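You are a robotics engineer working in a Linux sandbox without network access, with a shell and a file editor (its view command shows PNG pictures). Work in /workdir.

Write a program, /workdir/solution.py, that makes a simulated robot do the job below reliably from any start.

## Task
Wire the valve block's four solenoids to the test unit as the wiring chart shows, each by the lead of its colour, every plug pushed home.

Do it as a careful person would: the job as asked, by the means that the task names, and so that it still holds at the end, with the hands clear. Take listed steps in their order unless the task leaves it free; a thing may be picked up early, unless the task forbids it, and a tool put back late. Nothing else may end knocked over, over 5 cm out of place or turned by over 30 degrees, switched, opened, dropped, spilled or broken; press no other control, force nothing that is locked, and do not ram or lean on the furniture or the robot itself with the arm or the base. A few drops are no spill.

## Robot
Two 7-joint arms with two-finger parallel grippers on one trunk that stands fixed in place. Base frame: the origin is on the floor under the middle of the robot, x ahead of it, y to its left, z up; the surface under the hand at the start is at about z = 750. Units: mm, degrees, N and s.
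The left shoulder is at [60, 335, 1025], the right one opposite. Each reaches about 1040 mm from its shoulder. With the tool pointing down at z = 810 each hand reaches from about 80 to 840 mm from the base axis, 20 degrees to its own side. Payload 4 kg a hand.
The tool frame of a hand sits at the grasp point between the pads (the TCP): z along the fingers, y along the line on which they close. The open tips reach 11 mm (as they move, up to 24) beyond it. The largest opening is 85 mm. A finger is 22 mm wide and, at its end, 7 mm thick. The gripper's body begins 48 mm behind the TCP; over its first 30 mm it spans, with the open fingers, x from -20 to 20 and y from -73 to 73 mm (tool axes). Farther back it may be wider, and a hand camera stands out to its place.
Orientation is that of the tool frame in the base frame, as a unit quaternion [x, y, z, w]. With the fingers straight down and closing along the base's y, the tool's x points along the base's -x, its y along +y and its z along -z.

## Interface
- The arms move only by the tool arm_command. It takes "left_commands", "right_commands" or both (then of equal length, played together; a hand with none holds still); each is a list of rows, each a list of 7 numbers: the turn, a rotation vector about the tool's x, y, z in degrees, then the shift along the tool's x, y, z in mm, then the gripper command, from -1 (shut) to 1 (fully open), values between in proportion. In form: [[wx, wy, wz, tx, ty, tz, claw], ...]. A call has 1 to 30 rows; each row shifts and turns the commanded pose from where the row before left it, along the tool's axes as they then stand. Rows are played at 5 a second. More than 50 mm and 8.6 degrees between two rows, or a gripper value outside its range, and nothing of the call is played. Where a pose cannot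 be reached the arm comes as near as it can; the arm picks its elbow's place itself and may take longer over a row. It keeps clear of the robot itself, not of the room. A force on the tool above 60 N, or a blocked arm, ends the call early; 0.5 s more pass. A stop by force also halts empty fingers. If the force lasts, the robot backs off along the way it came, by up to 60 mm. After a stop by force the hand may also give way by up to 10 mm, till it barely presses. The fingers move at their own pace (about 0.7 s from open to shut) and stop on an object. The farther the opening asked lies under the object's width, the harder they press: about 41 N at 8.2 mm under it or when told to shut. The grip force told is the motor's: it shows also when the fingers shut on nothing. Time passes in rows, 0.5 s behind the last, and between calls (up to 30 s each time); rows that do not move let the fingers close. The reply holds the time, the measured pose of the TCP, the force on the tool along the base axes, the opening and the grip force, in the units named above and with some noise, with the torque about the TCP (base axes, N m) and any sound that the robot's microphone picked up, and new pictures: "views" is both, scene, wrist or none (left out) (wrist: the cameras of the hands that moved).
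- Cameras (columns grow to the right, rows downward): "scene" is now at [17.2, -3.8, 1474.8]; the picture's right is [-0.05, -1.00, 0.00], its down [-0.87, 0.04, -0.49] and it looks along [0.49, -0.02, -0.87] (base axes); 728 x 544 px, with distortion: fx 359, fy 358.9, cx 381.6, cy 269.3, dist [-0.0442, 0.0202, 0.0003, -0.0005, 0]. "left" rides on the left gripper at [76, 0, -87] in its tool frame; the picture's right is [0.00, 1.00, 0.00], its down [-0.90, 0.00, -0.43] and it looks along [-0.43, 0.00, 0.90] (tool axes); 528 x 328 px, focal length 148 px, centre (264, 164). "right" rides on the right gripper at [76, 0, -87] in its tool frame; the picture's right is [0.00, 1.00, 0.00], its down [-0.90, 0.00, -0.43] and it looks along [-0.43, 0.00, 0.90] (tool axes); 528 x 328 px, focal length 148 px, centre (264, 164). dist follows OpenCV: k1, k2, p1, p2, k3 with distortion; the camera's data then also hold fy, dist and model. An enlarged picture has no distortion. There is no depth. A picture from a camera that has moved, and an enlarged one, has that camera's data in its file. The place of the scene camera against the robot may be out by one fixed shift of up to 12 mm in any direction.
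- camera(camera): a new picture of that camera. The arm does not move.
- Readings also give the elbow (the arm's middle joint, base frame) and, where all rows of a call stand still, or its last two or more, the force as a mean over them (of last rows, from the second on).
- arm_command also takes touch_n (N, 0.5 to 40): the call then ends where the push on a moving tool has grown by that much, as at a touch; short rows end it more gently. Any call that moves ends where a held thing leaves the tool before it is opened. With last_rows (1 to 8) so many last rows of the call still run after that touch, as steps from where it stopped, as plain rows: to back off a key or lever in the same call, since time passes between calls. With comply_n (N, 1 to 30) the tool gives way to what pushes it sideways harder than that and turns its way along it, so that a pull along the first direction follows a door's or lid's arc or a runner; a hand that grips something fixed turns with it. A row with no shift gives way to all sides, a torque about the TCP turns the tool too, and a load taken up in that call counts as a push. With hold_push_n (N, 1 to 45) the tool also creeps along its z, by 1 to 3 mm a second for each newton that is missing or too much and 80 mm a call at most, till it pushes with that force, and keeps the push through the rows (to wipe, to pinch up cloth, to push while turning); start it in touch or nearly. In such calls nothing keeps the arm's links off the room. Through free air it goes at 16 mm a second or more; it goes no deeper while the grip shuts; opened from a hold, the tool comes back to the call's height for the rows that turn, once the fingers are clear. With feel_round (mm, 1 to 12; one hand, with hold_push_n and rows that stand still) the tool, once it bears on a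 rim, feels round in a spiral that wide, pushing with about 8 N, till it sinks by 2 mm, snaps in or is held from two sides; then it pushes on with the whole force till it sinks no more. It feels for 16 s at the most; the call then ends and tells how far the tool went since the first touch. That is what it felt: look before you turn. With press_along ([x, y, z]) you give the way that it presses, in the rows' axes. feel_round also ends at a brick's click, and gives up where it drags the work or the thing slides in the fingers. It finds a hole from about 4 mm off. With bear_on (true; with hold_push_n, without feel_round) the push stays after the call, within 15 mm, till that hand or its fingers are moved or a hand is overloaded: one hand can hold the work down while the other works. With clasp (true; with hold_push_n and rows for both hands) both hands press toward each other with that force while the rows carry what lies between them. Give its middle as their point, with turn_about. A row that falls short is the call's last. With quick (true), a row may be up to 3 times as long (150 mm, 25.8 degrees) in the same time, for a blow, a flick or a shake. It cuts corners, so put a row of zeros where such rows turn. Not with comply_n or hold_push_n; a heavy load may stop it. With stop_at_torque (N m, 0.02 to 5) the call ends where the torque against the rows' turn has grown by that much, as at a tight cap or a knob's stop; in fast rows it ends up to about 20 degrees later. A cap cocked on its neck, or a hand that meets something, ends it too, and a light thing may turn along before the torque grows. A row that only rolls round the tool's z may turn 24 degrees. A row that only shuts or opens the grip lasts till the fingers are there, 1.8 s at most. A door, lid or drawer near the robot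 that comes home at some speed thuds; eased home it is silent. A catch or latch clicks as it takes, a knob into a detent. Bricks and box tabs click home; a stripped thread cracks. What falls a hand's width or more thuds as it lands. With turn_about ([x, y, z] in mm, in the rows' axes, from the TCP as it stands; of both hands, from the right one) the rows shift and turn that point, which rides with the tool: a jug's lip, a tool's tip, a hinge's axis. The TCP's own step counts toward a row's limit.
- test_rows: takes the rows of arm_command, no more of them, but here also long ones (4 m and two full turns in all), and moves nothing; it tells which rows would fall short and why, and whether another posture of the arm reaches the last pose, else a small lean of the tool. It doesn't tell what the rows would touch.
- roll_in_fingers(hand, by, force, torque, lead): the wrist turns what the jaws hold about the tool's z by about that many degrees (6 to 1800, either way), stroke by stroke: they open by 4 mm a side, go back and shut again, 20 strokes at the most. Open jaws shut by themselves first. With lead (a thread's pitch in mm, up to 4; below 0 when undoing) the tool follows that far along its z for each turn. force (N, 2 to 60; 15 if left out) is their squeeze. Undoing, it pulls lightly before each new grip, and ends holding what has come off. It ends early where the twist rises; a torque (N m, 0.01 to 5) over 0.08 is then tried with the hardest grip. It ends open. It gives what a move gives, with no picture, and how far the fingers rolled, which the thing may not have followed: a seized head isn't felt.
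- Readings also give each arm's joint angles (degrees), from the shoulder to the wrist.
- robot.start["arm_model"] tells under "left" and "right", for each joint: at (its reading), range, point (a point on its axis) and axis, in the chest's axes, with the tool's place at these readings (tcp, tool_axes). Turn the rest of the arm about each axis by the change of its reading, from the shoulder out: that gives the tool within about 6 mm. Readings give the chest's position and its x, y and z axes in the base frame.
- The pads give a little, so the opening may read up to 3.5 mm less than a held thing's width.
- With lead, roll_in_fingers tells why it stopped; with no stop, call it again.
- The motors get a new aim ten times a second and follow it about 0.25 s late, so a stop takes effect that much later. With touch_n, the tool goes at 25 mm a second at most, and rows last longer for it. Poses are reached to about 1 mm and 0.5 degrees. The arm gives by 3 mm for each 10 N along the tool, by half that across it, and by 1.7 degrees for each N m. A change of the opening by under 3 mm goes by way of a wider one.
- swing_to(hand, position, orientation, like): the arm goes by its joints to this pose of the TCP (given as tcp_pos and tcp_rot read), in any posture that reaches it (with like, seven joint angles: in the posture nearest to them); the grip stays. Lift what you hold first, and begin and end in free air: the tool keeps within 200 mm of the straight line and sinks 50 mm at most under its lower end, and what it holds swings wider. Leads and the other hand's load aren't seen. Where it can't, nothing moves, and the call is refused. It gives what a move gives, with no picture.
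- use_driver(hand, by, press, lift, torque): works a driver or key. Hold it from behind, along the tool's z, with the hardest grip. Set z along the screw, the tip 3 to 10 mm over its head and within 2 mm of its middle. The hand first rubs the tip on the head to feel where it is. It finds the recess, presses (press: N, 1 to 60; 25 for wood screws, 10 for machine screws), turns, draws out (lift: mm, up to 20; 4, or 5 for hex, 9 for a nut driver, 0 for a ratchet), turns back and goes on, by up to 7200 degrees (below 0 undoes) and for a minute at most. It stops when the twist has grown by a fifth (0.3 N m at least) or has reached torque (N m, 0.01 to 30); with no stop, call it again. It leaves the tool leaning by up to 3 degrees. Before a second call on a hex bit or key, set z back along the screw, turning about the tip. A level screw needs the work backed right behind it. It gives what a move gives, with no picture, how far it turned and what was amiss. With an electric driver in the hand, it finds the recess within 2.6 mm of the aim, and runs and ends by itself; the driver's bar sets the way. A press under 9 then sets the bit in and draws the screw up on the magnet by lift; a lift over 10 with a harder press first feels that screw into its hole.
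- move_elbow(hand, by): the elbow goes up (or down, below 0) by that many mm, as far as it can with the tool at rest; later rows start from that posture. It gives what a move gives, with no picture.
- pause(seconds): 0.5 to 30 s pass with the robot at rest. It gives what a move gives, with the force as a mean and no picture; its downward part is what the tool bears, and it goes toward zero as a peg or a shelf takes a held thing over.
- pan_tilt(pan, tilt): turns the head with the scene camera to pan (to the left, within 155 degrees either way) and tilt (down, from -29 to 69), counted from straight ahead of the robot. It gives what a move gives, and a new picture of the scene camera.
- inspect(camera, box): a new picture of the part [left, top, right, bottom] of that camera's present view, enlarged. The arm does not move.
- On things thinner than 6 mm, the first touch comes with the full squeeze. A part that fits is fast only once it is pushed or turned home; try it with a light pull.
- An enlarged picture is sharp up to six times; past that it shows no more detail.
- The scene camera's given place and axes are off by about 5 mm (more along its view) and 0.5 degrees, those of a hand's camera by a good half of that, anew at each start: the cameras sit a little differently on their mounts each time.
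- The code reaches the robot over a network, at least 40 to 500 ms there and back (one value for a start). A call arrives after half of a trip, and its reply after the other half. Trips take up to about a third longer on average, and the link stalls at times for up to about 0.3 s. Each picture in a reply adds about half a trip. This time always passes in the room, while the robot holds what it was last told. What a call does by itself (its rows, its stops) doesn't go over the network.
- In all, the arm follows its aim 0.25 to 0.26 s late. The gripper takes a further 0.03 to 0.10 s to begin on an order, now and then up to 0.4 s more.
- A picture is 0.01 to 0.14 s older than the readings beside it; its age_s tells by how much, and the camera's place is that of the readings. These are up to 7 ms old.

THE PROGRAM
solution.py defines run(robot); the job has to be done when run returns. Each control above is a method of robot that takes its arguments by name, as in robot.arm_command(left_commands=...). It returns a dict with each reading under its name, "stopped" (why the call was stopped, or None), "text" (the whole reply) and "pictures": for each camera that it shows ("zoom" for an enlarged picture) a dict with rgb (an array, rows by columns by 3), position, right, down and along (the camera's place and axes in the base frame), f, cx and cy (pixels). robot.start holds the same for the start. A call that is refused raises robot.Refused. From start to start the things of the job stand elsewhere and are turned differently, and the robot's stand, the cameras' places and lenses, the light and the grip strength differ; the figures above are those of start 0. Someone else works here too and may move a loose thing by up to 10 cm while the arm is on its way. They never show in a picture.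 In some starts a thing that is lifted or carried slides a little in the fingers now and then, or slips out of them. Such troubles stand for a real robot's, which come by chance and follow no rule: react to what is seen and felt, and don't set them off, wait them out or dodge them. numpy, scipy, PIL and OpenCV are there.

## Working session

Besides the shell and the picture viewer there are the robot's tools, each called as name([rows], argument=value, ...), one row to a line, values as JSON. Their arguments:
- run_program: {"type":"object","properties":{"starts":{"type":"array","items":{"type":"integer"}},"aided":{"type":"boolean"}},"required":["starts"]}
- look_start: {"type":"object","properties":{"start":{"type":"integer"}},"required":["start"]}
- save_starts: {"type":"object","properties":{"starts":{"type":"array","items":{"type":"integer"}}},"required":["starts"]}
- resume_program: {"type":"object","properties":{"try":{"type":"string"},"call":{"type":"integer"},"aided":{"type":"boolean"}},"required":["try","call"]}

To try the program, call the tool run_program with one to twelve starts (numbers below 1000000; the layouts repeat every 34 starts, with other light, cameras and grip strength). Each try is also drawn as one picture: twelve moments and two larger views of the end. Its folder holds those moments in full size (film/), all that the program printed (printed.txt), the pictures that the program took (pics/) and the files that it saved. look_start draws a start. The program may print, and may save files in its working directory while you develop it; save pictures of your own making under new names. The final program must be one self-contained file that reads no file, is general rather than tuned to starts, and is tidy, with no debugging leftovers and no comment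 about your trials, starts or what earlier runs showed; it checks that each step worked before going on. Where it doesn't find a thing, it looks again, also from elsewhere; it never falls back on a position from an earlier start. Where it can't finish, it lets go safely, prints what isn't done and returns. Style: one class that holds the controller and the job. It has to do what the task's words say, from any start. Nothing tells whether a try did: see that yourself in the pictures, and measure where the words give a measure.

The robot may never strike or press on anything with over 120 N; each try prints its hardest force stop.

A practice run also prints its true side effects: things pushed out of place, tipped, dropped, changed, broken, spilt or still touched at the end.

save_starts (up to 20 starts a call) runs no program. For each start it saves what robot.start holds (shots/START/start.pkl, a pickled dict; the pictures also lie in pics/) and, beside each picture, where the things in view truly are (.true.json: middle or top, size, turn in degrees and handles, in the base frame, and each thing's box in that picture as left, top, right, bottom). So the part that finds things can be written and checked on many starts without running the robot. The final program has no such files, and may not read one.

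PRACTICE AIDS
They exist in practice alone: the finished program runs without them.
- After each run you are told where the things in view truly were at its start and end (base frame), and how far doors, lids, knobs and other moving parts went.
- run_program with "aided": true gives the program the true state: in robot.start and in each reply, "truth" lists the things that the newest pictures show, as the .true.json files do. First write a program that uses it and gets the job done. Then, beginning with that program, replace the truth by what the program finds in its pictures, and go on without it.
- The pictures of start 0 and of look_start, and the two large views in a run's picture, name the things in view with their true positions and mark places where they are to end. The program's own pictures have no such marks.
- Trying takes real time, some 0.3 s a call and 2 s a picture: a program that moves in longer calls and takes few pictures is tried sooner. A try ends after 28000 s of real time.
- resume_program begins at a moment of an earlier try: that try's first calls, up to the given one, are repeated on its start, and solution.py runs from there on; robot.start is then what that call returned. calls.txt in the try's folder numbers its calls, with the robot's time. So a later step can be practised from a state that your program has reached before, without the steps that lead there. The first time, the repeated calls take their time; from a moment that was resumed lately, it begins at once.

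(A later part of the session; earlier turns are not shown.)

View /workdir/v/m0.png

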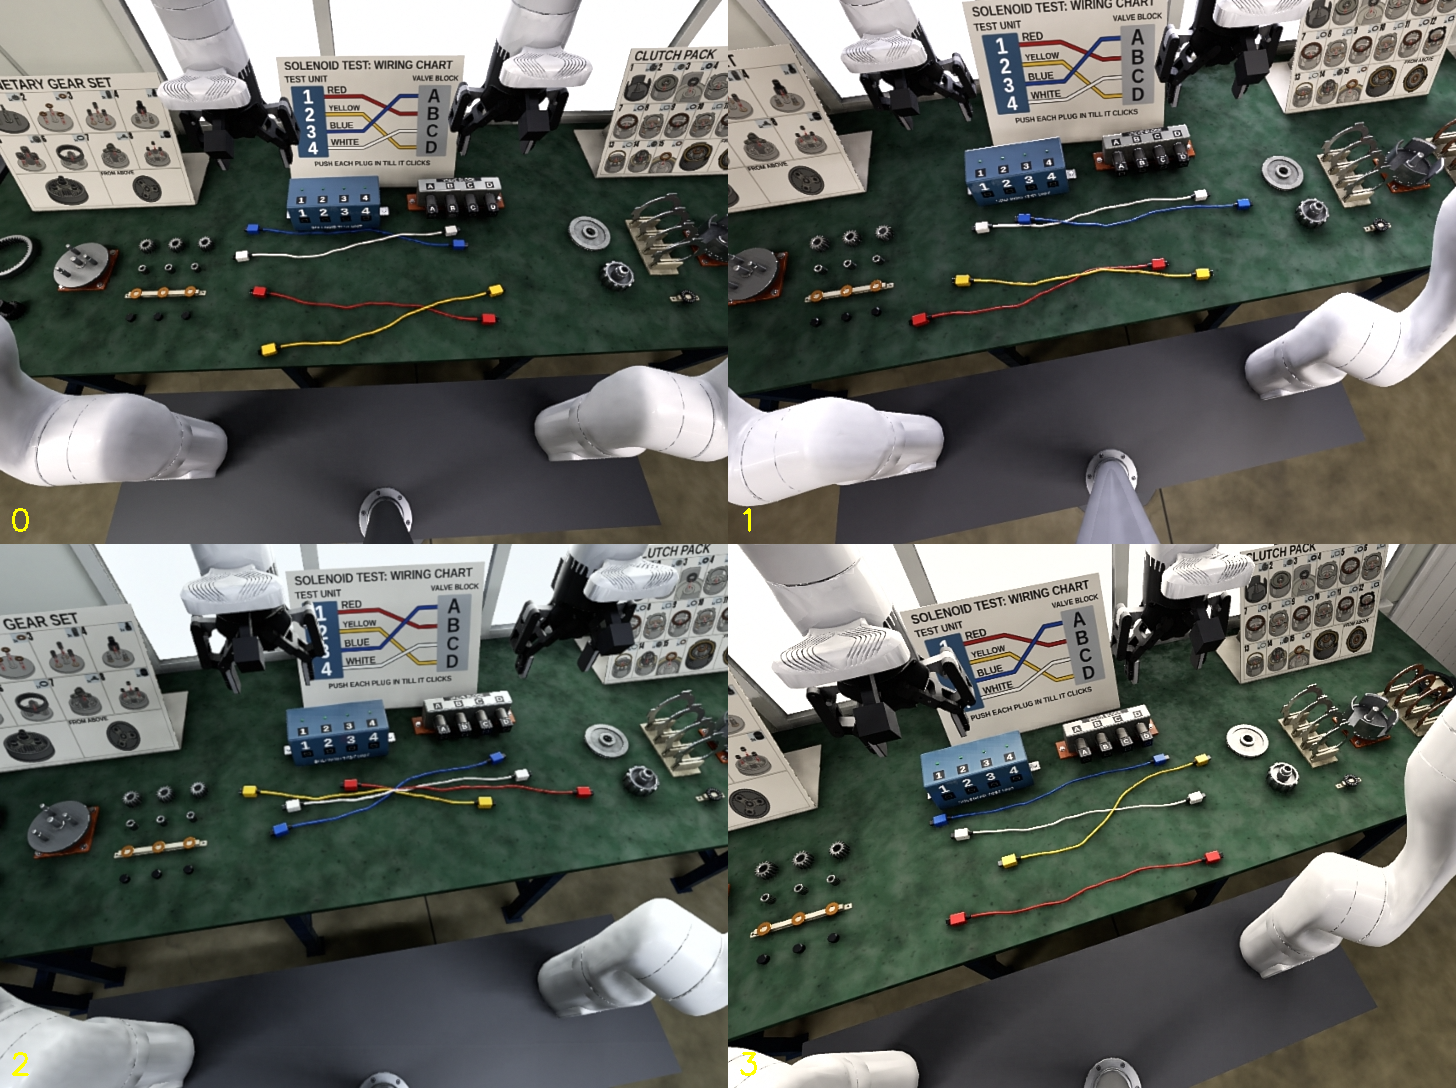

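View /workdir/v/m4.png

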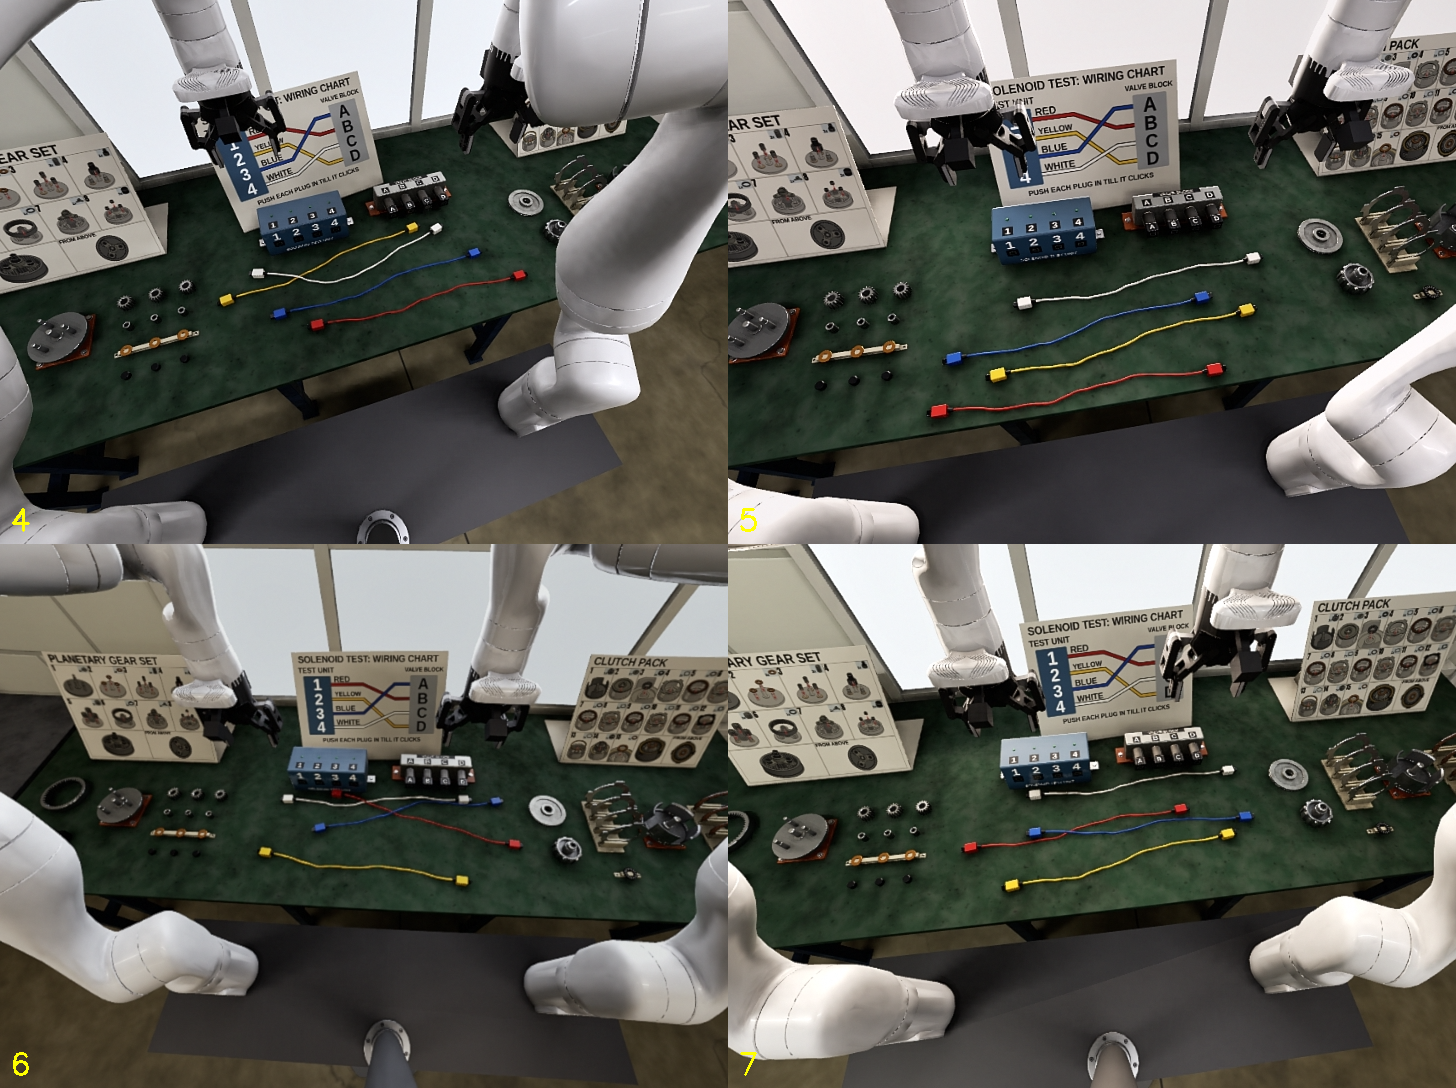

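View /workdir/v/m8.png

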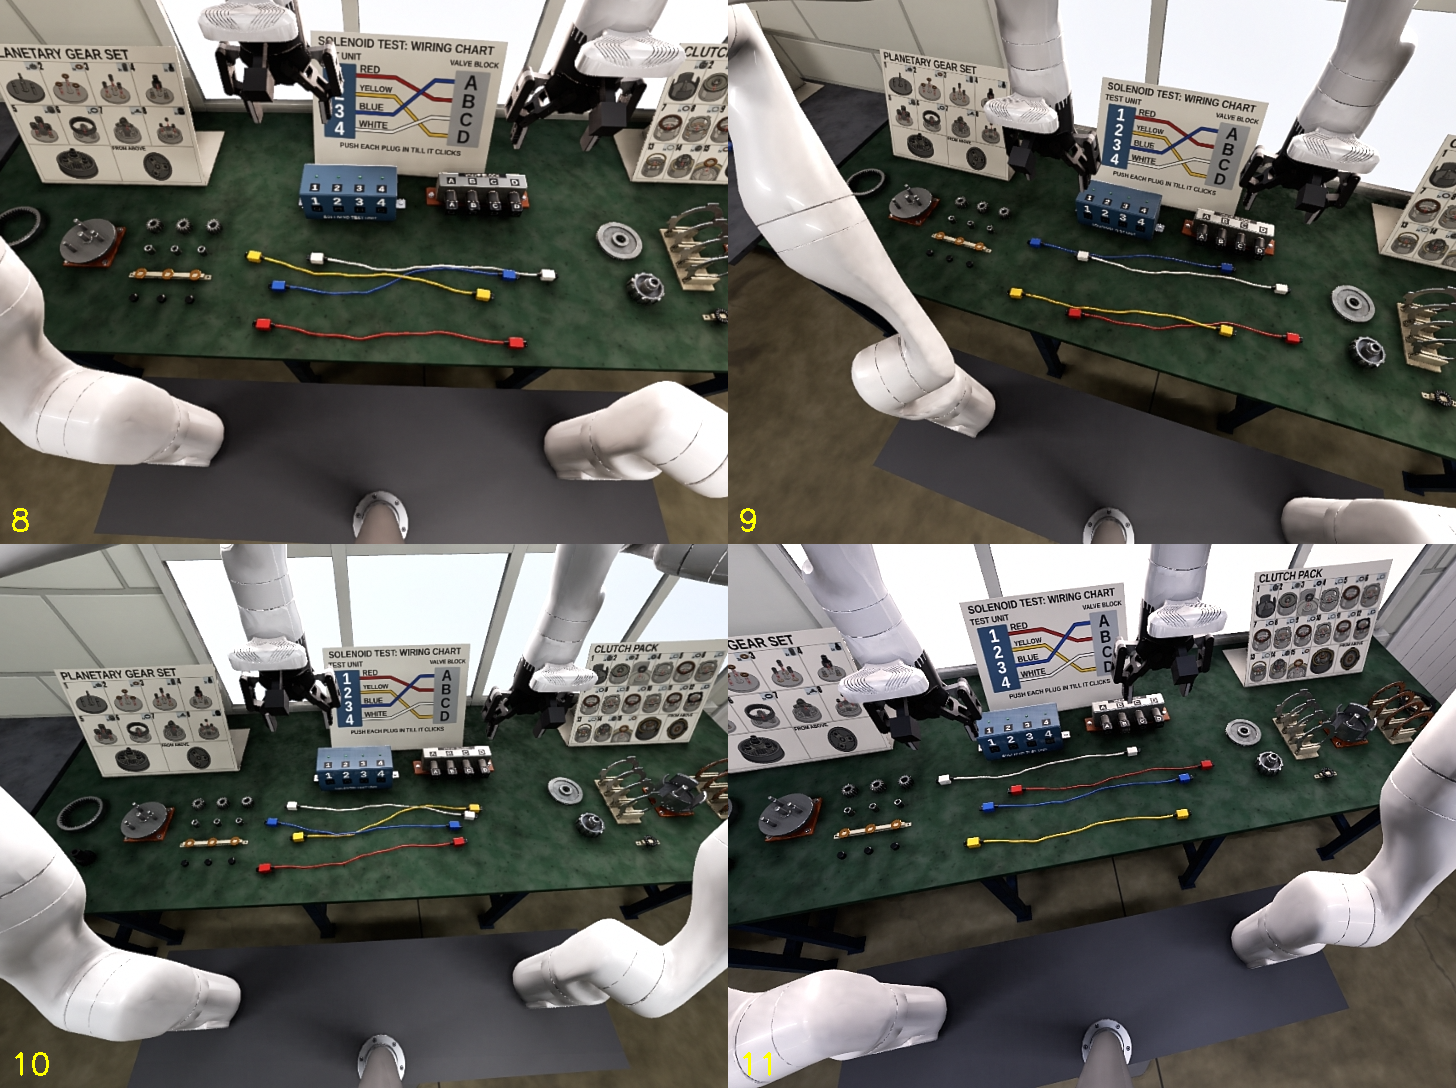

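View /workdir/v/m12.png

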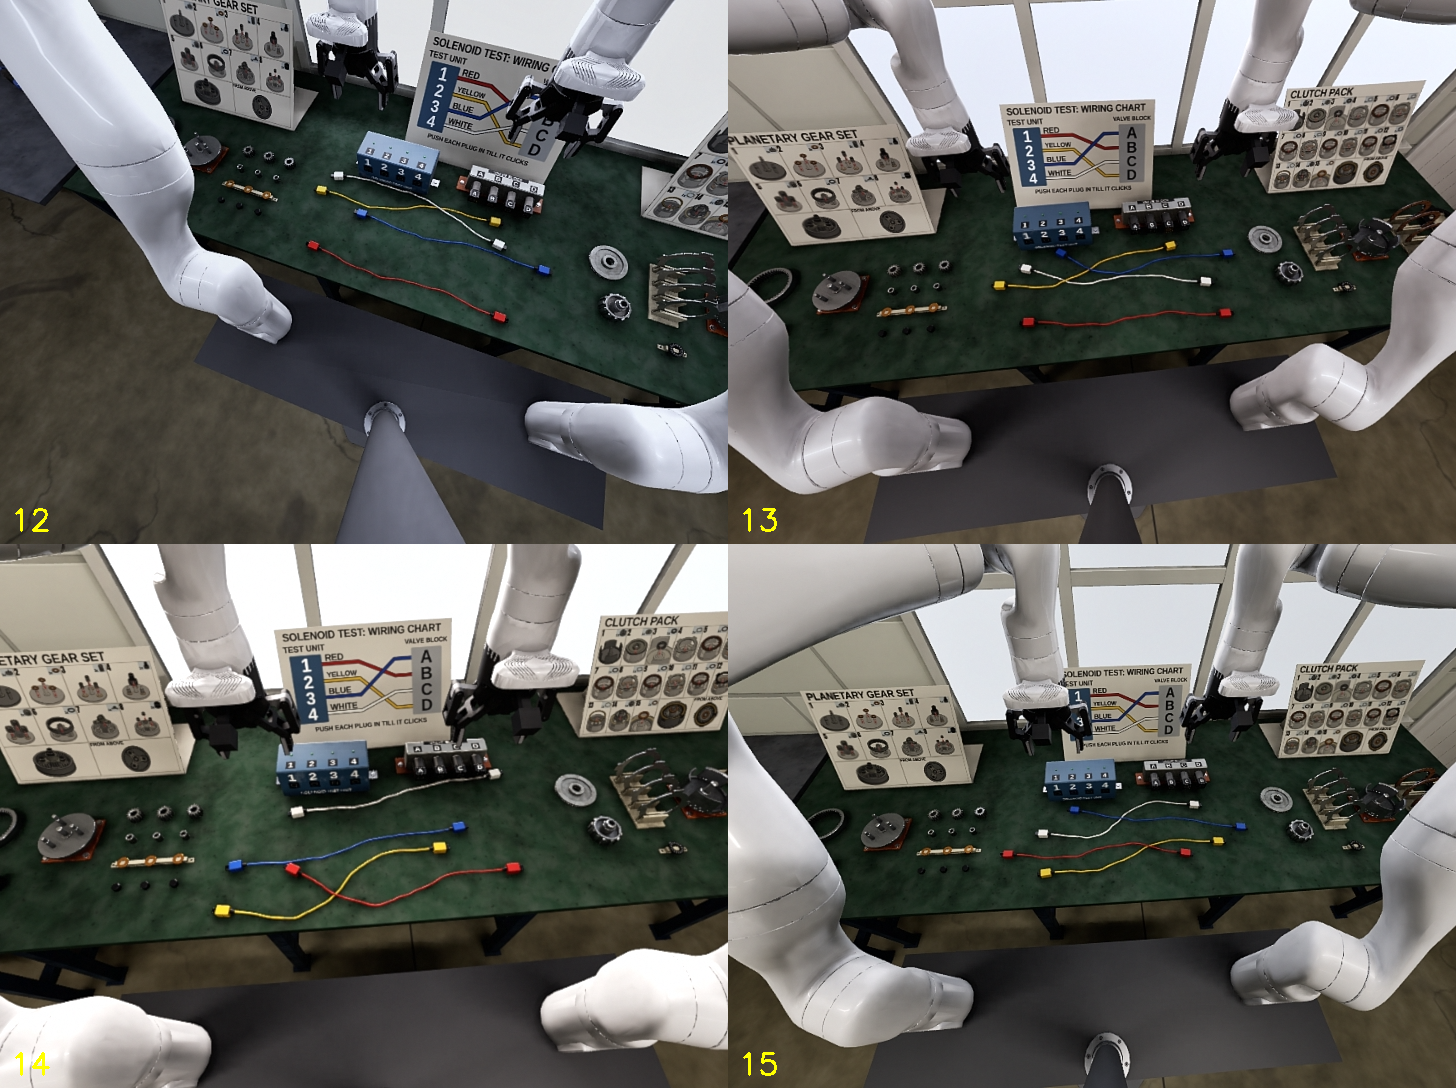

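```bash
cd /workdir && python3 -c "
import json,pickle
for s in range(20):
    d=json.load(open(f'shots/{s}/pics/000_scene.true.json'))
    st=pickle.load(open(f'shots/{s}/start.pkl','rb'))
    print(s,'head',st['head pan, tilt'],st['pictures']['scene']['position'],st['pictures']['scene']['f'],st['pictures']['scene']['rgb'].shape,'L',st['left_tcp_pos'],st['left_tcp_rot'],'R',st['right_tcp_pos'],st['chest position'], st['pictures']['left']['f'])
    print('    ',' '.join(f\"{t['name'][0]}({t['centre'][0]:.0f},{t['centre'][1]:.0f},{t['centre'][2]:.0f};{t['yaw']:.0f},{t['tilt']})\" for t in d['things'] if 'plug' in t['name']))
    print('    ',[(t['name'],t['centre']) for t in d['things'] if 'plug' not in t['name'] and 'lead' not in t['name']][:2])
"
```

```text
0 head [-2.9, 60.8] [  17.2   -3.8 1474.8] 359.0 (544, 728, 3) L [425.6, 174.2, 1085.1] [0.0, 1.0, 0.0, 0.0] R [423.4, -179.5, 1101.4] [0.1, -0.2, 1024.6] 147.6
     r(368,255,758;-10,90) r(285,-232,758;175,90) y(238,221,758;14,90) y(350,-261,758;-168,90) b(540,293,758;-3,90) b(474,-197,758;177,90) w(464,309,758;7,90) w(514,-184,758;-172,90)
     [('needle bearing', [435.0, 410.0, 760.0]), ('planet pinion', [500.0, 400.0, 760.0])]
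1 head [-10.3, 65.8] [   9.   -11.8 1468.8] 376.7 (544, 728, 3) L [514.9, 173.8, 1033.9] [0.0, 1.0, 0.0, 0.0] R [405.2, -218.1, 1110.1] [-0.1, 0.1, 1024.7] 147.6
     r(286,319,758;7,90) r(315,-171,758;175,90) y(355,233,758;-9,90) y(277,-256,758;174,90) b(478,93,758;-10,89) b(426,-398,758;175,90) w(475,187,758;-1,90) w(467,-309,758;179,90)
     [('planet pinion', [500.0, 400.0, 760.0]), ('needle bearing', [435.0, 410.0, 760.0])]
2 head [-9.2, 59.6] [  18.   -12.  1476.4] 401.1 (544, 728, 3) L [454.8, 67.7, 1107.9] [0.0, 1.0, 0.0, 0.0] R [439.4, -320.2, 1093.9] [0.0, -0.1, 1024.9] 147.6
     r(513,-21,758;-8,90) r(417,-507,758;170,90) y(530,192,758;-10,90) y(425,-291,758;170,90) b(427,130,758;12,90) b(533,-350,758;-168,90) w(481,103,758;4,90) w(480,-391,758;-179,90)
     [('pinion washer', [425.0, 310.0, 762.0]), ('needle bearing', [485.0, 310.0, 760.0])]
3 head [-18.7, 59.2] [  15.5  -24.3 1476.9] 392.8 (544, 728, 3) L [364.9, 91.4, 1135.0] [0.0, 1.0, 0.0, 0.0] R [399.5, -227.6, 1120.4] [-0.1, 0.0, 1024.8] 147.6
     r(282,185,758;-4,90) r(247,-309,758;176,90) y(367,73,758;0,90) y(475,-393,758;-177,90) b(505,194,758;0,90) b(507,-302,758;-180,90) w(457,155,758;-8,90) w(386,-336,758;179,90)
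     []
4 head [-17.5, 56.8] [  19.   -23.7 1480.2] 343.1 (544, 728, 3) L [541.3, 47.8, 1093.4] [-0.001, 1.0, 0.0, 0.0] R [421.7, -343.0, 1114.3] [0.0, 0.0, 1024.8] 147.6
     r(359,20,758;-3,90) r(334,-476,758;177,90) y(486,211,758;8,90) y(556,-280,758;-172,90) b(411,95,758;2,90) b(429,-400,758;-178,90) w(537,130,758;-17,90) w(533,-340,758;-163,90)
     [('wiring chart', [810.0, -40.0, 883.0]), ('planet pinion', [550.0, 300.0, 760.0])]
5 head [-9.0, 57.6] [  20.7  -12.2 1479.1] 401.1 (544, 728, 3) L [451.0, 89.0, 1096.3] [0.0, 1.0, 0.0, 0.0] R [422.6, -342.4, 1087.0] [0.0, 0.1, 1024.7] 147.6
     r(238,256,758;0,90) r(234,-240,758;180,90) y(289,154,758;6,90) y(342,-340,758;-174,90) b(332,234,758;6,90) b(384,-259,758;-174,90) w(431,98,758;3,90) w(460,-397,758;-177,90)
     [('splined hub', [370.0, -590.0, 774.0]), ('apply piston', [495.0, -573.0, 757.0])]
6 head [2.7, 58.2] [  20.8    3.6 1478.3] 307.7 (544, 728, 3) L [454.9, 296.9, 1033.4] [0.0, 1.0, 0.0, 0.0] R [439.8, -134.2, 1067.0] [-0.1, -0.2, 1024.7] 147.6
     r(524,167,758;-8,89) r(385,-310,758;173,90) y(332,327,758;-6,90) y(281,-166,758;174,90) b(409,198,758;18,90) b(516,-281,758;-168,90) w(499,303,758;2,90) w(519,-191,758;-178,90)
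     [('planet pinion', [500.0, 500.0, 760.0]), ('needle bearing', [435.0, 510.0, 760.0])]
7 head [-6.8, 59.9] [  18.    -8.8 1476. ] 343.2 (544, 728, 3) L [443.4, 121.2, 1057.8] [0.0, 1.0, 0.0, 0.0] R [416.7, -195.2, 1121.2] [-0.1, 0.0, 1024.8] 147.6
     r(379,274,758;5,90) r(424,-220,758;-175,90) y(279,178,758;8,90) y(346,-314,758;-172,90) b(401,127,758;0,88) b(385,-369,758;178,90) w(507,128,758;2,90) w(525,-368,758;-178,90)
     [('planet pinion', [500.0, 400.0, 760.0]), ('needle bearing', [435.0, 410.0, 760.0])]
8 head [1.9, 61.4] [  16.4    2.4 1474. ] 383.1 (544, 728, 3) L [438.7, 137.7, 1127.5] [0.0, 1.0, 0.0, 0.0] R [407.4, -213.3, 1121.3] [0.1, -0.0, 1024.7] 147.6
     r(270,243,758;-3,90) r(247,-252,758;177,90) y(426,292,758;-9,90) y(349,-198,758;171,90) b(355,227,758;-1,90) b(397,-257,758;174,90) w(426,154,758;-3,90) w(400,-341,758;178,90)
     []
9 head [17.4, 57.5] [  18.2   23.2 1479.2] 345.1 (544, 728, 3) L [397.4, 232.2, 1095.9] [-0.001, 1.0, 0.0, 0.001] R [443.5, -120.8, 1091.9] [-0.0, 0.1, 1024.6] 147.6
     r(321,202,758;12,90) r(409,-284,758;-174,90) y(328,356,758;10,90) y(383,-138,758;-178,88) b(482,374,758;8,90) b(553,-117,758;-172,90) w(480,240,758;6,90) w(533,-253,758;-174,90)
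     [('pinion washer', [425.0, 510.0, 762.0]), ('pin cap', [370.0, 510.0, 755.0])]
10 head [-2.9, 56.4] [  23.2   -4.  1480.7] 312.2 (544, 728, 3) L [445.8, 112.1, 1123.9] [0.0, 1.0, 0.0, 0.0] R [463.1, -284.7, 1068.4] [-0.1, 0.0, 1024.8] 147.6
     r(344,269,758;6,90) r(392,-224,758;-174,90) y(430,194,758;5,90) y(496,-288,758;176,90) b(479,269,758;-8,90) b(443,-222,758;177,90) w(532,221,758;-5,90) w(473,-270,758;168,90)
     [('splined hub', [420.0, -590.0, 774.0]), ('apply piston', [545.0, -573.0, 757.0])]
11 head [-11.1, 60.1] [  16.9  -14.3 1475.8] 336.0 (544, 728, 3) L [426.7, 171.2, 1063.4] [0.0, 1.0, 0.0, 0.0] R [424.4, -176.9, 1097.2] [0.1, -0.1, 1024.8] 147.6
     r(519,119,758;-2,90) r(502,-377,758;178,90) y(392,226,758;-2,90) y(371,-269,758;178,90) b(482,190,758;-1,90) b(472,-306,758;179,90) w(589,301,758;0,90) w(585,-195,758;180,90)
     [('pinion washer', [475.0, 410.0, 762.0]), ('pin cap', [420.0, 410.0, 755.0])]
12 head [20.6, 67.5] [   3.4   22.3 1466.8] 302.5 (544, 728, 3) L [483.1, 249.0, 1058.8] [0.0, 1.0, 0.0, 0.0] R [450.4, -92.3, 1090.3] [0.2, 0.0, 1024.9] 147.6
     r(275,316,758;-3,90) r(253,-179,758;177,90) y(445,371,758;7,90) y(511,-116,758;-174,90) b(411,234,758;0,90) b(412,-262,758;-180,90) w(508,345,758;19,90) w(446,-138,758;170,90)
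     [('planet pinion', [500.0, 500.0, 760.0]), ('needle bearing', [435.0, 510.0, 760.0])]
13 head [-6.0, 58.6] [  19.8   -7.9 1477.7] 303.8 (544, 728, 3) L [501.2, 209.4, 1031.9] [0.0, 1.0, 0.0, 0.0] R [463.7, -283.0, 1060.1] [-0.1, 0.0, 1024.8] 147.6
     r(310,164,758;-3,90) r(280,-332,758;177,90) y(423,244,758;-5,90) y(501,-237,758;-171,90) b(509,77,758;-37,90) b(457,-394,758;179,90) w(468,174,758;-20,90) w(375,-307,758;169,90)
     [('planet pinion', [500.0, 400.0, 760.0]), ('needle bearing', [435.0, 410.0, 760.0])]
14 head [-4.9, 55.1] [  24.5   -6.9 1482.5] 369.3 (544, 728, 3) L [432.4, 157.0, 1070.6] [-0.001, 1.0, -0.001, 0.001] R [418.0, -191.7, 1083.5] [-0.1, -0.2, 1024.9] 147.6
     r(382,160,758;-30,90) r(349,-306,758;-180,90) y(301,294,758;-6,90) y(411,-158,758;-180,90) b(399,282,758;7,90) b(460,-210,758;-173,90) w(530,158,758;9,90) w(610,-332,758;-171,90)
     [('pinion washer', [425.0, 410.0, 762.0]), ('needle bearing', [485.0, 410.0, 760.0])]
15 head [-3.8, 55.3] [  24.5   -5.3 1482.2] 292.1 (544, 728, 3) L [454.2, 69.6, 1092.4] [0.0, 1.0, 0.0, 0.0] R [481.9, -251.7, 1080.8] [-0.1, -0.1, 1024.8] 147.6
     r(404,247,758;-3,90) r(377,-242,758;167,90) y(342,140,758;5,90) y(407,-343,758;175,90) b(542,64,758;-10,90) b(450,-423,758;169,90) w(465,155,758;-5,90) w(540,-304,758;170,90)
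     [('pinion washer', [425.0, 360.0, 762.0]), ('needle bearing', [485.0, 360.0, 760.0])]
16 head [-10.7, 48.8] [  30.8  -16.5 1491.9] 303.9 (544, 728, 3) L [439.7, 135.1, 1054.1] [0.0, 1.0, 0.0, 0.0] R [453.4, -299.5, 1036.7] [0.0, 0.1, 1024.7] 147.6
     r(312,260,758;-1,90) r(301,-236,758;179,90) y(409,267,758;2,90) y(428,-228,758;-178,90) b(484,204,758;-2,90) b(482,-290,758;179,90) w(486,34,758;14,90) w(593,-450,758;-161,90)
     [('planet pinion', [500.0, 350.0, 760.0]), ('needle bearing', [435.0, 360.0, 760.0])]
17 head [-10.8, 60.1] [  17.   -13.8 1475.8] 308.7 (544, 728, 3) L [523.1, 146.6, 1032.9] [-0.001, 1.0, 0.0, 0.0] R [446.1, -310.4, 1100.1] [-0.1, 0.1, 1024.7] 147.6
     r(281,134,758;-2,90) r(265,-361,758;178,90) y(309,249,758;7,90) y(370,-244,758;-174,90) b(374,153,758;0,90) b(378,-343,758;180,90) w(423,176,758;1,90) w(430,-320,758;-179,90)
     [('planet pinion', [500.0, 350.0, 760.0]), ('needle bearing', [435.0, 360.0, 760.0])]
18 head [-6.5, 60.2] [  17.7   -8.3 1475.6] 314.5 (544, 728, 3) L [439.6, 135.2, 1113.5] [0.0, 1.0, 0.0, 0.0] R [399.1, -228.3, 1095.0] [-0.2, 0.1, 1025.1] 147.6
     r(358,314,758;-10,90) r(276,-176,758;170,90) y(414,318,758;2,90) y(428,-177,758;-178,90) b(471,107,758;2,90) b(511,-384,758;-176,90) w(456,173,758;-11,90) w(482,-316,758;-175,90)
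     [('planet pinion', [500.0, 400.0, 760.0]), ('needle bearing', [435.0, 410.0, 760.0])]
19 head [-15.2, 63.1] [  11.5  -18.4 1472. ] 302.2 (544, 728, 3) L [428.1, 167.9, 1121.9] [0.0, 1.0, 0.0, 0.0] R [418.4, -191.2, 1087.7] [0.0, -0.1, 1024.8] 147.6
     r(411,71,758;1,90) r(419,-425,758;-179,90) y(306,264,758;6,90) y(353,-228,758;-174,90) b(348,247,758;-5,90) b(296,-238,758;-171,90) w(459,260,758;6,90) w(508,-233,758;-174,90)
     [('needle bearing', [435.0, 410.0, 760.0]), ('planet pinion', [500.0, 400.0, 760.0])]
```

```bash
cd /workdir && cat > base.py <<'EOF'
import numpy as np, cv2, pickle
from scipy.spatial.transform import Rotation as Rot
DOWN = np.diag([-1.0, 1.0, -1.0])
def orient(yaw=0.0, lean=0.0):
    return Rot.from_euler('z', yaw, degrees=True).as_matrix() @ Rot.from_euler('y', -lean, degrees=True).as_matrix() @ DOWN
class B:
    def __init__(s, robot):
        s.r = robot; s.last = robot.start; s.n = 0
        s.grip = {'left': 1.0, 'right': 1.0}
    def pose(s, h):
        return np.array(s.last[h + '_tcp_pos'], float), Rot.from_quat(s.last[h + '_tcp_rot']).as_matrix()
    def rows(s, h, p, R, n):
        p0, R0 = s.pose(h)
        w = Rot.from_matrix(R0.T @ R).as_rotvec() / n
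        out = []; Rk = R0
        for k in range(n):
            out.append([*np.degrees(w), *(Rk.T @ (p - p0) / n), s.grip[h]])
            Rk = Rk @ Rot.from_rotvec(w).as_matrix()
        return [[float(v) for v in r] for r in out]
    def move(s, step=40, **kw):
        t = {h: kw.pop(h) for h in ('left', 'right') if h in kw}
        n = 1
        for h, (p, R) in t.items():
            p0, R0 = s.pose(h)
            n = max(n, int(np.ceil(np.linalg.norm(np.array(p) - p0) / step)), int(np.ceil(np.degrees(Rot.from_matrix(R0.T @ R).magnitude()) / 8)))
        s.last = s.r.arm_command(**{h + '_commands': s.rows(h, np.array(p, float), R, n) for h, (p, R) in t.items()}, **kw)
        print('move', {h: np.round(v[0], 1) for h, v in t.items()}, s.last['stopped'], [(s.last[h + '_tcp_pos'], s.last[h+'_ft_force']) for h in t])
        return s.last
    def save(s, name, pic):
        pickle.dump(pic, open(name + '.pkl', 'wb'))
        cv2.imwrite(name + '.png', pic['rgb'][..., ::-1])
EOF
cat base.py > solution.py; cat >> solution.py <<'EOF'
def run(robot):
    b = B(robot)
    b.move(left=([400, 330, 1050], orient()), right=([400, -380, 1050], orient()))
    r = robot.pan_tilt(pan=0, tilt=48); print(r['text']); b.save('scene', r['pictures']['scene'])
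    print(r.get('truth'))
    r = robot.inspect(camera='scene', box=[280, 200, 520, 340]); b.save('z0', r['pictures']['zoom']); print({k:(v if k!='rgb' else v.shape) for k,v in r['pictures']['zoom'].items()})
    b.move(left=([480, 125, 900], orient(0, 30)), right=([480, -140, 900], orient(0, 30)))
    print(b.last['text'])
    for h in ('left', 'right'):
        b.save(h + '1', robot.camera(camera=h)['pictures'][h])
        r = robot.inspect(camera=h, box=[164, 100, 364, 224]); b.save(h + '1z', r['pictures']['zoom']); print({k:(v if k!='rgb' else v.shape) for k,v in r['pictures']['zoom'].items()})
    b.move(left=([520, 125, 820], orient(0, 40)), right=([520, -140, 820], orient(0, 40)))
    print(b.last['text'])
    for h in ('left', 'right'):
        b.save(h + '2', robot.camera(camera=h)['pictures'][h])
        r = robot.inspect(camera=h, box=[164, 100, 364, 224]); b.save(h + '2z', r['pictures']['zoom'])
    b.move(left=([420, 200, 950], orient(0, 0)), right=([420, -200, 950], orient(0, 0)))
    b.move(left=([368, 255, 820], orient(80, 0)), right=([285, -232, 820], orient(-95, 0)))
    print(b.last['text'])
    for h in ('left', 'right'):
        b.save(h + '3', robot.camera(camera=h)['pictures'][h])
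        r = robot.inspect(camera=h, box=[204, 120, 324, 210]); b.save(h + '3z', r['pictures']['zoom'])
EOF
```

```text
(no output)
```

run_program(starts=[0], aided=true)

```text
start 0: the program ran to its end; ended at 18 s after 19 calls; force stops 0; side effects: none; picture: runs/002_start0/film.png
truly, at the start (base frame, mm): red lead middle [328.0, 11.0, 753.0]; red plug middle [368.0, 255.0, 758.0], turned -10.0 degrees; red plug middle [285.0, -232.0, 758.0], turned 175.0 degrees; yellow lead middle [289.0, -21.0, 754.0]; yellow plug middle [238.0, 221.0, 758.0], turned 14.0 degrees; yellow plug middle [350.0, -261.0, 758.0], turned -168.0 degrees; blue lead middle [516.0, 46.0, 753.0]; blue plug middle [540.0, 293.0, 758.0], turned -3.0 degrees; blue plug middle [474.0, -197.0, 758.0], turned 177.0 degrees; white lead middle [484.0, 62.0, 754.0]; white plug middle [464.0, 309.0, 758.0], turned 7.0 degrees; white plug middle [514.0, -184.0, 758.0], turned -172.0 degrees; needle bearing middle [435.0, 410.0, 760.0], turned -90.0 degrees; planet pinion middle [500.0, 400.0, 760.0], turned -90.0 degrees; pinion washer middle [375.0, 410.0, 762.0], turned -90.0 degrees; pin cap middle [320.0, 410.0, 755.0], turned -90.0 degrees
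truly, at the end (base frame, mm): red lead middle [328.0, 11.0, 753.0]; red plug middle [368.0, 255.0, 758.0], turned -10.0 degrees; red plug middle [285.0, -232.0, 758.0], turned 175.0 degrees; yellow lead middle [289.0, -21.0, 754.0]; yellow plug middle [238.0, 221.0, 758.0], turned 14.0 degrees; yellow plug middle [350.0, -261.0, 758.0], turned -168.0 degrees; blue lead middle [516.0, 46.0, 753.0]; blue plug middle [540.0, 293.0, 758.0], turned -3.0 degrees; blue plug middle [474.0, -197.0, 758.0], turned 177.0 degrees; white lead middle [484.0, 62.0, 754.0]; white plug middle [514.0, -184.0, 758.0], turned -172.0 degrees; pinion washer middle [375.0, 410.0, 762.0], turned -90.0 degrees; pin cap middle [320.0, 410.0, 755.0], turned -90.0 degrees; needle bearing middle [435.0, 410.0, 760.0], turned -90.0 degrees; planet pinion middle [500.0, 400.0, 760.0], turned -90.0 degrees; pinion washer middle [375.0, 470.0, 762.0], turned -90.0 degrees
169.3, 'age_s': 0.035, 'rgb': (328, 528, 3)}
{'position': array([ 371.5, -140.3,  936.2]), 'right': array([4.6e-03, 1.0e+00, 5.0e-04]), 'down': array([ 0.5657, -0.0029,  0.8246]), 'along': array([ 0.8246, -0.0035, -0.5657]), 'f': 389.7, 'cx': 264.0, 'cy': 169.3, 'age_s': 0.021, 'rgb': (328, 528, 3)}
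move {'left': array([520, 125, 820]), 'right': array([ 520, -140,  820])} None [([519.5, 124.1, 821.6], [-4.4, -0.6, 0.6]), ([520.8, -137.7, 820.2], [-0.3, 0.1, 0.2])]
time: 9.5
left_tcp_pos: [519.5, 124.1, 821.6]
left_tcp_rot: [0.001, 0.939, 0.002, 0.344]
left_ft_force: [-4.4, -0.6, 0.6]
left_moment: [0.0, -0.02, 0.02]
left_opening: 85.3
left_grasp_force: 0.6
left_joint angles: [81.8, 56.1, 66.7, 129.8, 53.5, -27.8, 77.6]
left_elbow: [119.2, -19.6, 1259.1]
right_tcp_pos: [520.8, -137.7, 820.2]
right_tcp_rot: [0.0, 0.939, 0.001, 0.343]
right_ft_force: [-0.3, 0.1, 0.2]
right_moment: [-0.03, 0.0, -0.04]
right_opening: 85.2
right_grasp_force: 0.2
right_joint angles: [22.5, 38.5, -18.5, 129.4, 122.9, 39.2, 27.6]
right_elbow: [303.4, -234.0, 1355.3]
left joints allow a turn about the tool's z of: [150.0, -360.0]
right joints allow a turn about the tool's z of: [250.0, -190.0]
chest position: [0.0, -0.2, 1024.6]
chest axes: [[1.0, 0.0, 0.0001], [0.0, 1.0, 0.0], [-0.0001, 0.0, 1.0]]
head pan, tilt: [0.0, 48.1]
move {'left': array([420, 200, 950]), 'right': array([ 420, -200,  950])} None [([420.6, 198.9, 949.9], [-0.6, 0.9, 0.6]), ([418.7, -200.8, 950.1], [0.4, -0.6, 0.5])]
move {'left': array([368, 255, 820]), 'right': array([ 285, -232,  820])} None [([368.3, 256.4, 820.3], [0.0, -0.4, 0.1]), ([285.4, -232.6, 821.0], [0.2, 0.1, -0.3])]
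time: 17.2
left_tcp_pos: [368.3, 256.4, 820.3]
left_tcp_rot: [-0.644, 0.765, 0.003, -0.001]
left_ft_force: [0.0, -0.4, 0.1]
left_moment: [-0.02, -0.01, 0.0]
left_opening: 85.3
left_grasp_force: 0.0
left_joint angles: [5.6, 24.9, -10.0, 127.9, 9.0, 28.2, 77.2]
left_elbow: [236.3, 316.9, 1405.6]
right_tcp_pos: [285.4, -232.6, 821.0]
right_tcp_rot: [0.739, 0.674, -0.001, -0.002]
right_ft_force: [0.2, 0.1, -0.3]
right_moment: [0.01, 0.0, -0.02]
right_opening: 85.2
right_grasp_force: 0.1
right_joint angles: [5.1, 20.3, -22.0, 139.9, 19.3, 22.4, 41.1]
right_elbow: [204.9, -321.6, 1419.4]
left joints allow a turn about the tool's z of: [160.0, -340.0]
right joints allow a turn about the tool's z of: [340.0, -220.0]
chest position: [0.1, -0.2, 1024.6]
chest axes: [[1.0, 0.0, 0.0], [0.0, 1.0, 0.0], [0.0, 0.0, 1.0]]
head pan, tilt: [0.0, 48.1]
```

```bash
cd /workdir && ls -R runs/002_start0 | head -70; cat runs/002_start0/calls.txt | cut -c1-200; head -c 5000 runs/002_start0/printed.txt
```

```text
runs/002_start0:
calls.txt
film
film.png
left1.pkl
left1.png
left1z.pkl
left1z.png
left2.pkl
left2.png
left2z.pkl
left2z.png
left3.pkl
left3.png
left3z.pkl
left3z.png
pics
printed.txt
right1.pkl
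right1.png
right1z.pkl
right1z.png
right2.pkl
right2.png
right2z.pkl
right2z.png
right3.pkl
right3.png
right3z.pkl
right3z.png
scene.pkl
scene.png
solution.py
z0.pkl
z0.png

runs/002_start0/film:
00_0s.png
01_0s.png
02_3s.png
03_3s.png
04_3s.png
05_10s.png
06_10s.png
07_17s.png
08_17s.png
09_17s.png
10_18s.png
11_18s.png

runs/002_start0/pics:
000_left.json
000_left.png
000_right.json
000_right.png
000_scene.json
000_scene.png
002_scene.json
002_scene.png
003_zoom.json
003_zoom.png
005_left.json
005_left.png
006_zoom.json
006_zoom.png
007_right.json
007_right.png
008_zoom.json
008_zoom.png
011_left.json
1 2.1 s arm_command
2 3.4 s pan_tilt
3 3.6 s inspect
4 6.3 s arm_command
5 6.5 s camera
6 6.7 s inspect
7 6.9 s camera
8 7.2 s inspect
9 9.5 s arm_command
10 9.7 s camera
11 9.9 s inspect
12 10.1 s camera
13 10.3 s inspect
14 14.2 s arm_command
15 17.2 s arm_command
16 17.3 s camera
17 17.6 s inspect
18 17.8 s camera
19 18.0 s inspect
move {'left': array([ 400,  330, 1050]), 'right': array([ 400, -380, 1050])} None [([399.7, 330.1, 1050.6], [0.6, 0.3, -0.5]), ([399.4, -380.2, 1049.7], [-0.4, 0.1, 0.3])]
time: 3.4
left_tcp_pos: [399.6, 329.8, 1050.5]
left_tcp_rot: [0.0, 1.0, 0.0, 0.0]
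left_ft_force: [0.2, -0.3, 0.3]
left_moment: [-0.05, -0.03, -0.01]
left_opening: 85.3
left_grasp_force: 0.1
left_joint angles: [-31.5, 7.1, -35.2, 99.6, 4.2, 74.6, 175.4]
left_elbow: [99.6, 361.6, 1441.8]
right_tcp_pos: [399.4, -380.2, 1049.8]
right_tcp_rot: [0.0, 1.0, 0.0, 0.0]
right_ft_force: [0.3, 0.1, 0.1]
right_moment: [0.03, -0.02, -0.01]
right_opening: 85.2
right_grasp_force: 0.0
right_joint angles: [-60.7, 13.0, -63.1, 98.7, 12.0, 75.6, 175.2]
right_elbow: [94.7, -412.6, 1434.9]
chest position: [0.1, -0.2, 1024.6]
chest axes: [[1.0, 0.0, 0.0], [0.0, 1.0, 0.0], [0.0, 0.0, 1.0]]
head pan, tilt: [0.0, 48.1]
[{'name': 'red lead', 'centre': [328.0, 11.0, 753.0], 'corners': [[286.0, -211.0, 758.0], [286.0, -211.0, 758.0], [365.0, 235.0, 758.0], [365.0, 235.0, 758.0]], 'top_z': 758.0}, {'name': 'red plug', 'centre': [368.0, 255.0, 758.0], 'size': [18.0, 16.0, 46.0], 'yaw': -10.0, 'tilt': 90, 'foot_top_z': [750.0, 766.0]}, {'name': 'red plug', 'centre': [285.0, -232.0, 758.0], 'size': [18.0, 16.0, 46.0], 'yaw': 175.0, 'tilt': 90, 'foot_top_z': [750.0, 766.0]}, {'name': 'yellow lead', 'centre': [289.0, -21.0, 754.0], 'corners': [[243.0, 201.0, 758.0], [346.0, -240.0, 758.0], [346.0, -240.0, 758.0], [243.0, 201.0, 758.0]], 'top_z': 758.0}, {'name': 'yellow plug', 'centre': [238.0, 221.0, 758.0], 'size': [18.0, 16.0, 46.0], 'yaw': 14.0, 'tilt': 90, 'foot_top_z': [750.0, 766.0]}, {'name': 'yellow plug', 'centre': [350.0, -261.0, 758.0], 'size': [18.0, 16.0, 46.0], 'yaw': -168.0, 'tilt': 90, 'foot_top_z': [750.0, 766.0]}, {'name': 'blue lead', 'centre': [516.0, 46.0, 753.0], 'corners': [[475.0, -176.0, 758.0], [475.0, -176.0, 758.0], [538.0, 272.0, 758.0], [538.0, 272.0, 758.0]], 'top_z': 758.0}, {'name': 'blue plug', 'centre': [540.0, 293.0, 758.0], 'size': [18.0, 16.0, 46.0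], 'yaw': -3.0, 'tilt': 90, 'foot_top_z': [750.0, 766.0]}, {'name': 'blue plug', 'centre': [474.0, -197.0, 758.0], 'size': [18.0, 16.0, 46.0], 'yaw': 177.0, 'tilt': 90, 'foot_top_z': [750.0, 766.0]}, {'name': 'white lead', 'centre': [484.0, 62.0, 754.0], 'corners': [[466.0, 288.0, 758.0], [511.0, -163.0, 758.0], [511.0, -163.0, 758.0], [466.0, 288.0, 758.0]], 'top_z': 758.0}, {'name': 'white plug', 'centre': [464.0, 309.0, 758.0], 'size': [18.0, 16.0, 46.0], 'yaw': 7.0, 'tilt': 90, 'foot_top_z': [750.0, 766.0]}, {'name': 'white plug', 'centre': [514.0, -184.0, 758.0], 'size': [18.0, 16.0, 46.0], 'yaw': -172.0, 'tilt': 90, 'foot_top_z': [750.0, 766.0]}, {'name': 'pinion washer', 'centre': [375.0, 410.0, 762.0], 'size': [24.0, 24.0, 2.0], 'yaw': -90.0, 'tilt': 0, 'foot_top_z': [761.0, 763.0]}, {'name': 'needle bearing', 'centre': [435.0, 410.0, 760.0], 'size': [16.0, 16.0, 20.0], 'yaw': -90.0, 'tilt': 0, 'foot_top_z': [750.0, 770.0]}, {'name': 'planet pinion', 'centre': [500.0, 400.0, 760.0], 'size': [33.0, 33.0, 20.0], 'yaw': -90.0, 'tilt': 0, 'foot_top_z': [750.0, 770.0]}, {'name': 'pin cap', 'centre': [320.0, 410.0, 755.0], 'size': [16.0, 16.0, 11.0], 'yaw': -90.0, 'tilt': 0, 'foot_top_z': [750.0, 761.0]}]
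{'position': array([  33.1,    0. , 1492.9]), 'right': array([ 7.e-04, -1.e+00,  0.e+00]), 'down': array([-7.441e-01, -5.000e-04, -6.681e-01]), 'along': array([ 6.681e-01,  5.000e-04, -7.441e-01]), 'f': 1081.5, 'cx': 307.5, 'cy': 269.4, 'age_s': 0.042, 'rgb': (543, 728, 3)}
move {'left': array([480, 125, 900]), 'right': array([ 480, -140,  900])} None [([479.8, 126.6, 898.9], [0.2, -1.0, 0.2]), ([481.2, -141.4, 899.3], [0.8, 0.0, 0.4])]
time: 6.3
left_tcp_pos: [479.8, 126.6, 898.9]
left_tcp_rot: [-0.001, 0.966, -0.001, 0.257]
left_ft_force: [0.2, -1.0, 0.2]
left_moment: [0.02, -0.04, 0.0]
left_opening: 85.3
left_grasp_force: 0.0
left_joint angles: [39.8, 20.3, 3.3, 122.9, 53.9, 20.2, 94.3]
left_elbow: [173.3, 240.2, 1418.0]
right_tcp_pos: [481.2, -141.4, 899.3]
right_tcp_rot: [0.003, 0.966, -0.002, 0.258]
right_ft_force: [0.8, 0.0, 0.4]
right_moment: [0.06, 0.03, 0.01]
right_opening: 85.2
right_grasp_force: 0.0
right_joint angles: [22.5, 20.8, -16.2, 123.6, 65.6, 25.6, 85.1]
right_elbow: [198.3, -278.5, 1417.3]
left joints allow a turn about the tool's z of: [90.0, -360.0]
right joints allow a turn about the tool's z of: [360.0, -100.0]
chest position: [0.1, -0.2, 1024.6]
chest axes: [[1.0, 0.0, 0.0], [0.0, 1.0, 0.0], [0.0, 0.0, 1.0]]
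head pan, tilt: [0.0, 48.1]
{'position': array([369.7, 127.3, 935.5]), 'right': array([-0.0023,  1.    , -0.0012]), 'down': array([0.5676, 0.0023, 0.8233]), 'along': array([ 0.8234,  0.0011, -0.5676]), 'f': 389.7, 'cx': 264.0, 'cy': 169.3, 'age_s': 0.035, 'rgb': (328, 528, 3)}
{'position': array([ 371.5, -140.3,  936.2]), 'right': array([4.6e-03, 1.0e+00, 5.0e-04]), 'down': array([ 0.5657, -0.0029,  0.8246]), 'along': array([ 0.8246, -0.0035, -0.5657]), 'f': 
```

```bash
cd /workdir/runs/002_start0 && python3 -c "
import cv2,numpy as np
L=[]
for k in '123':
    L.append(np.hstack([cv2.imread(f'left{k}z.png')[::-1,::-1],cv2.imread(f'right{k}z.png')[::-1,::-1], cv2.imread(f'right{k}.png')[::-1,::-1]]))
cv2.imwrite('../../v/a.png',np.vstack(L))
"
```

```text
(no output)
```

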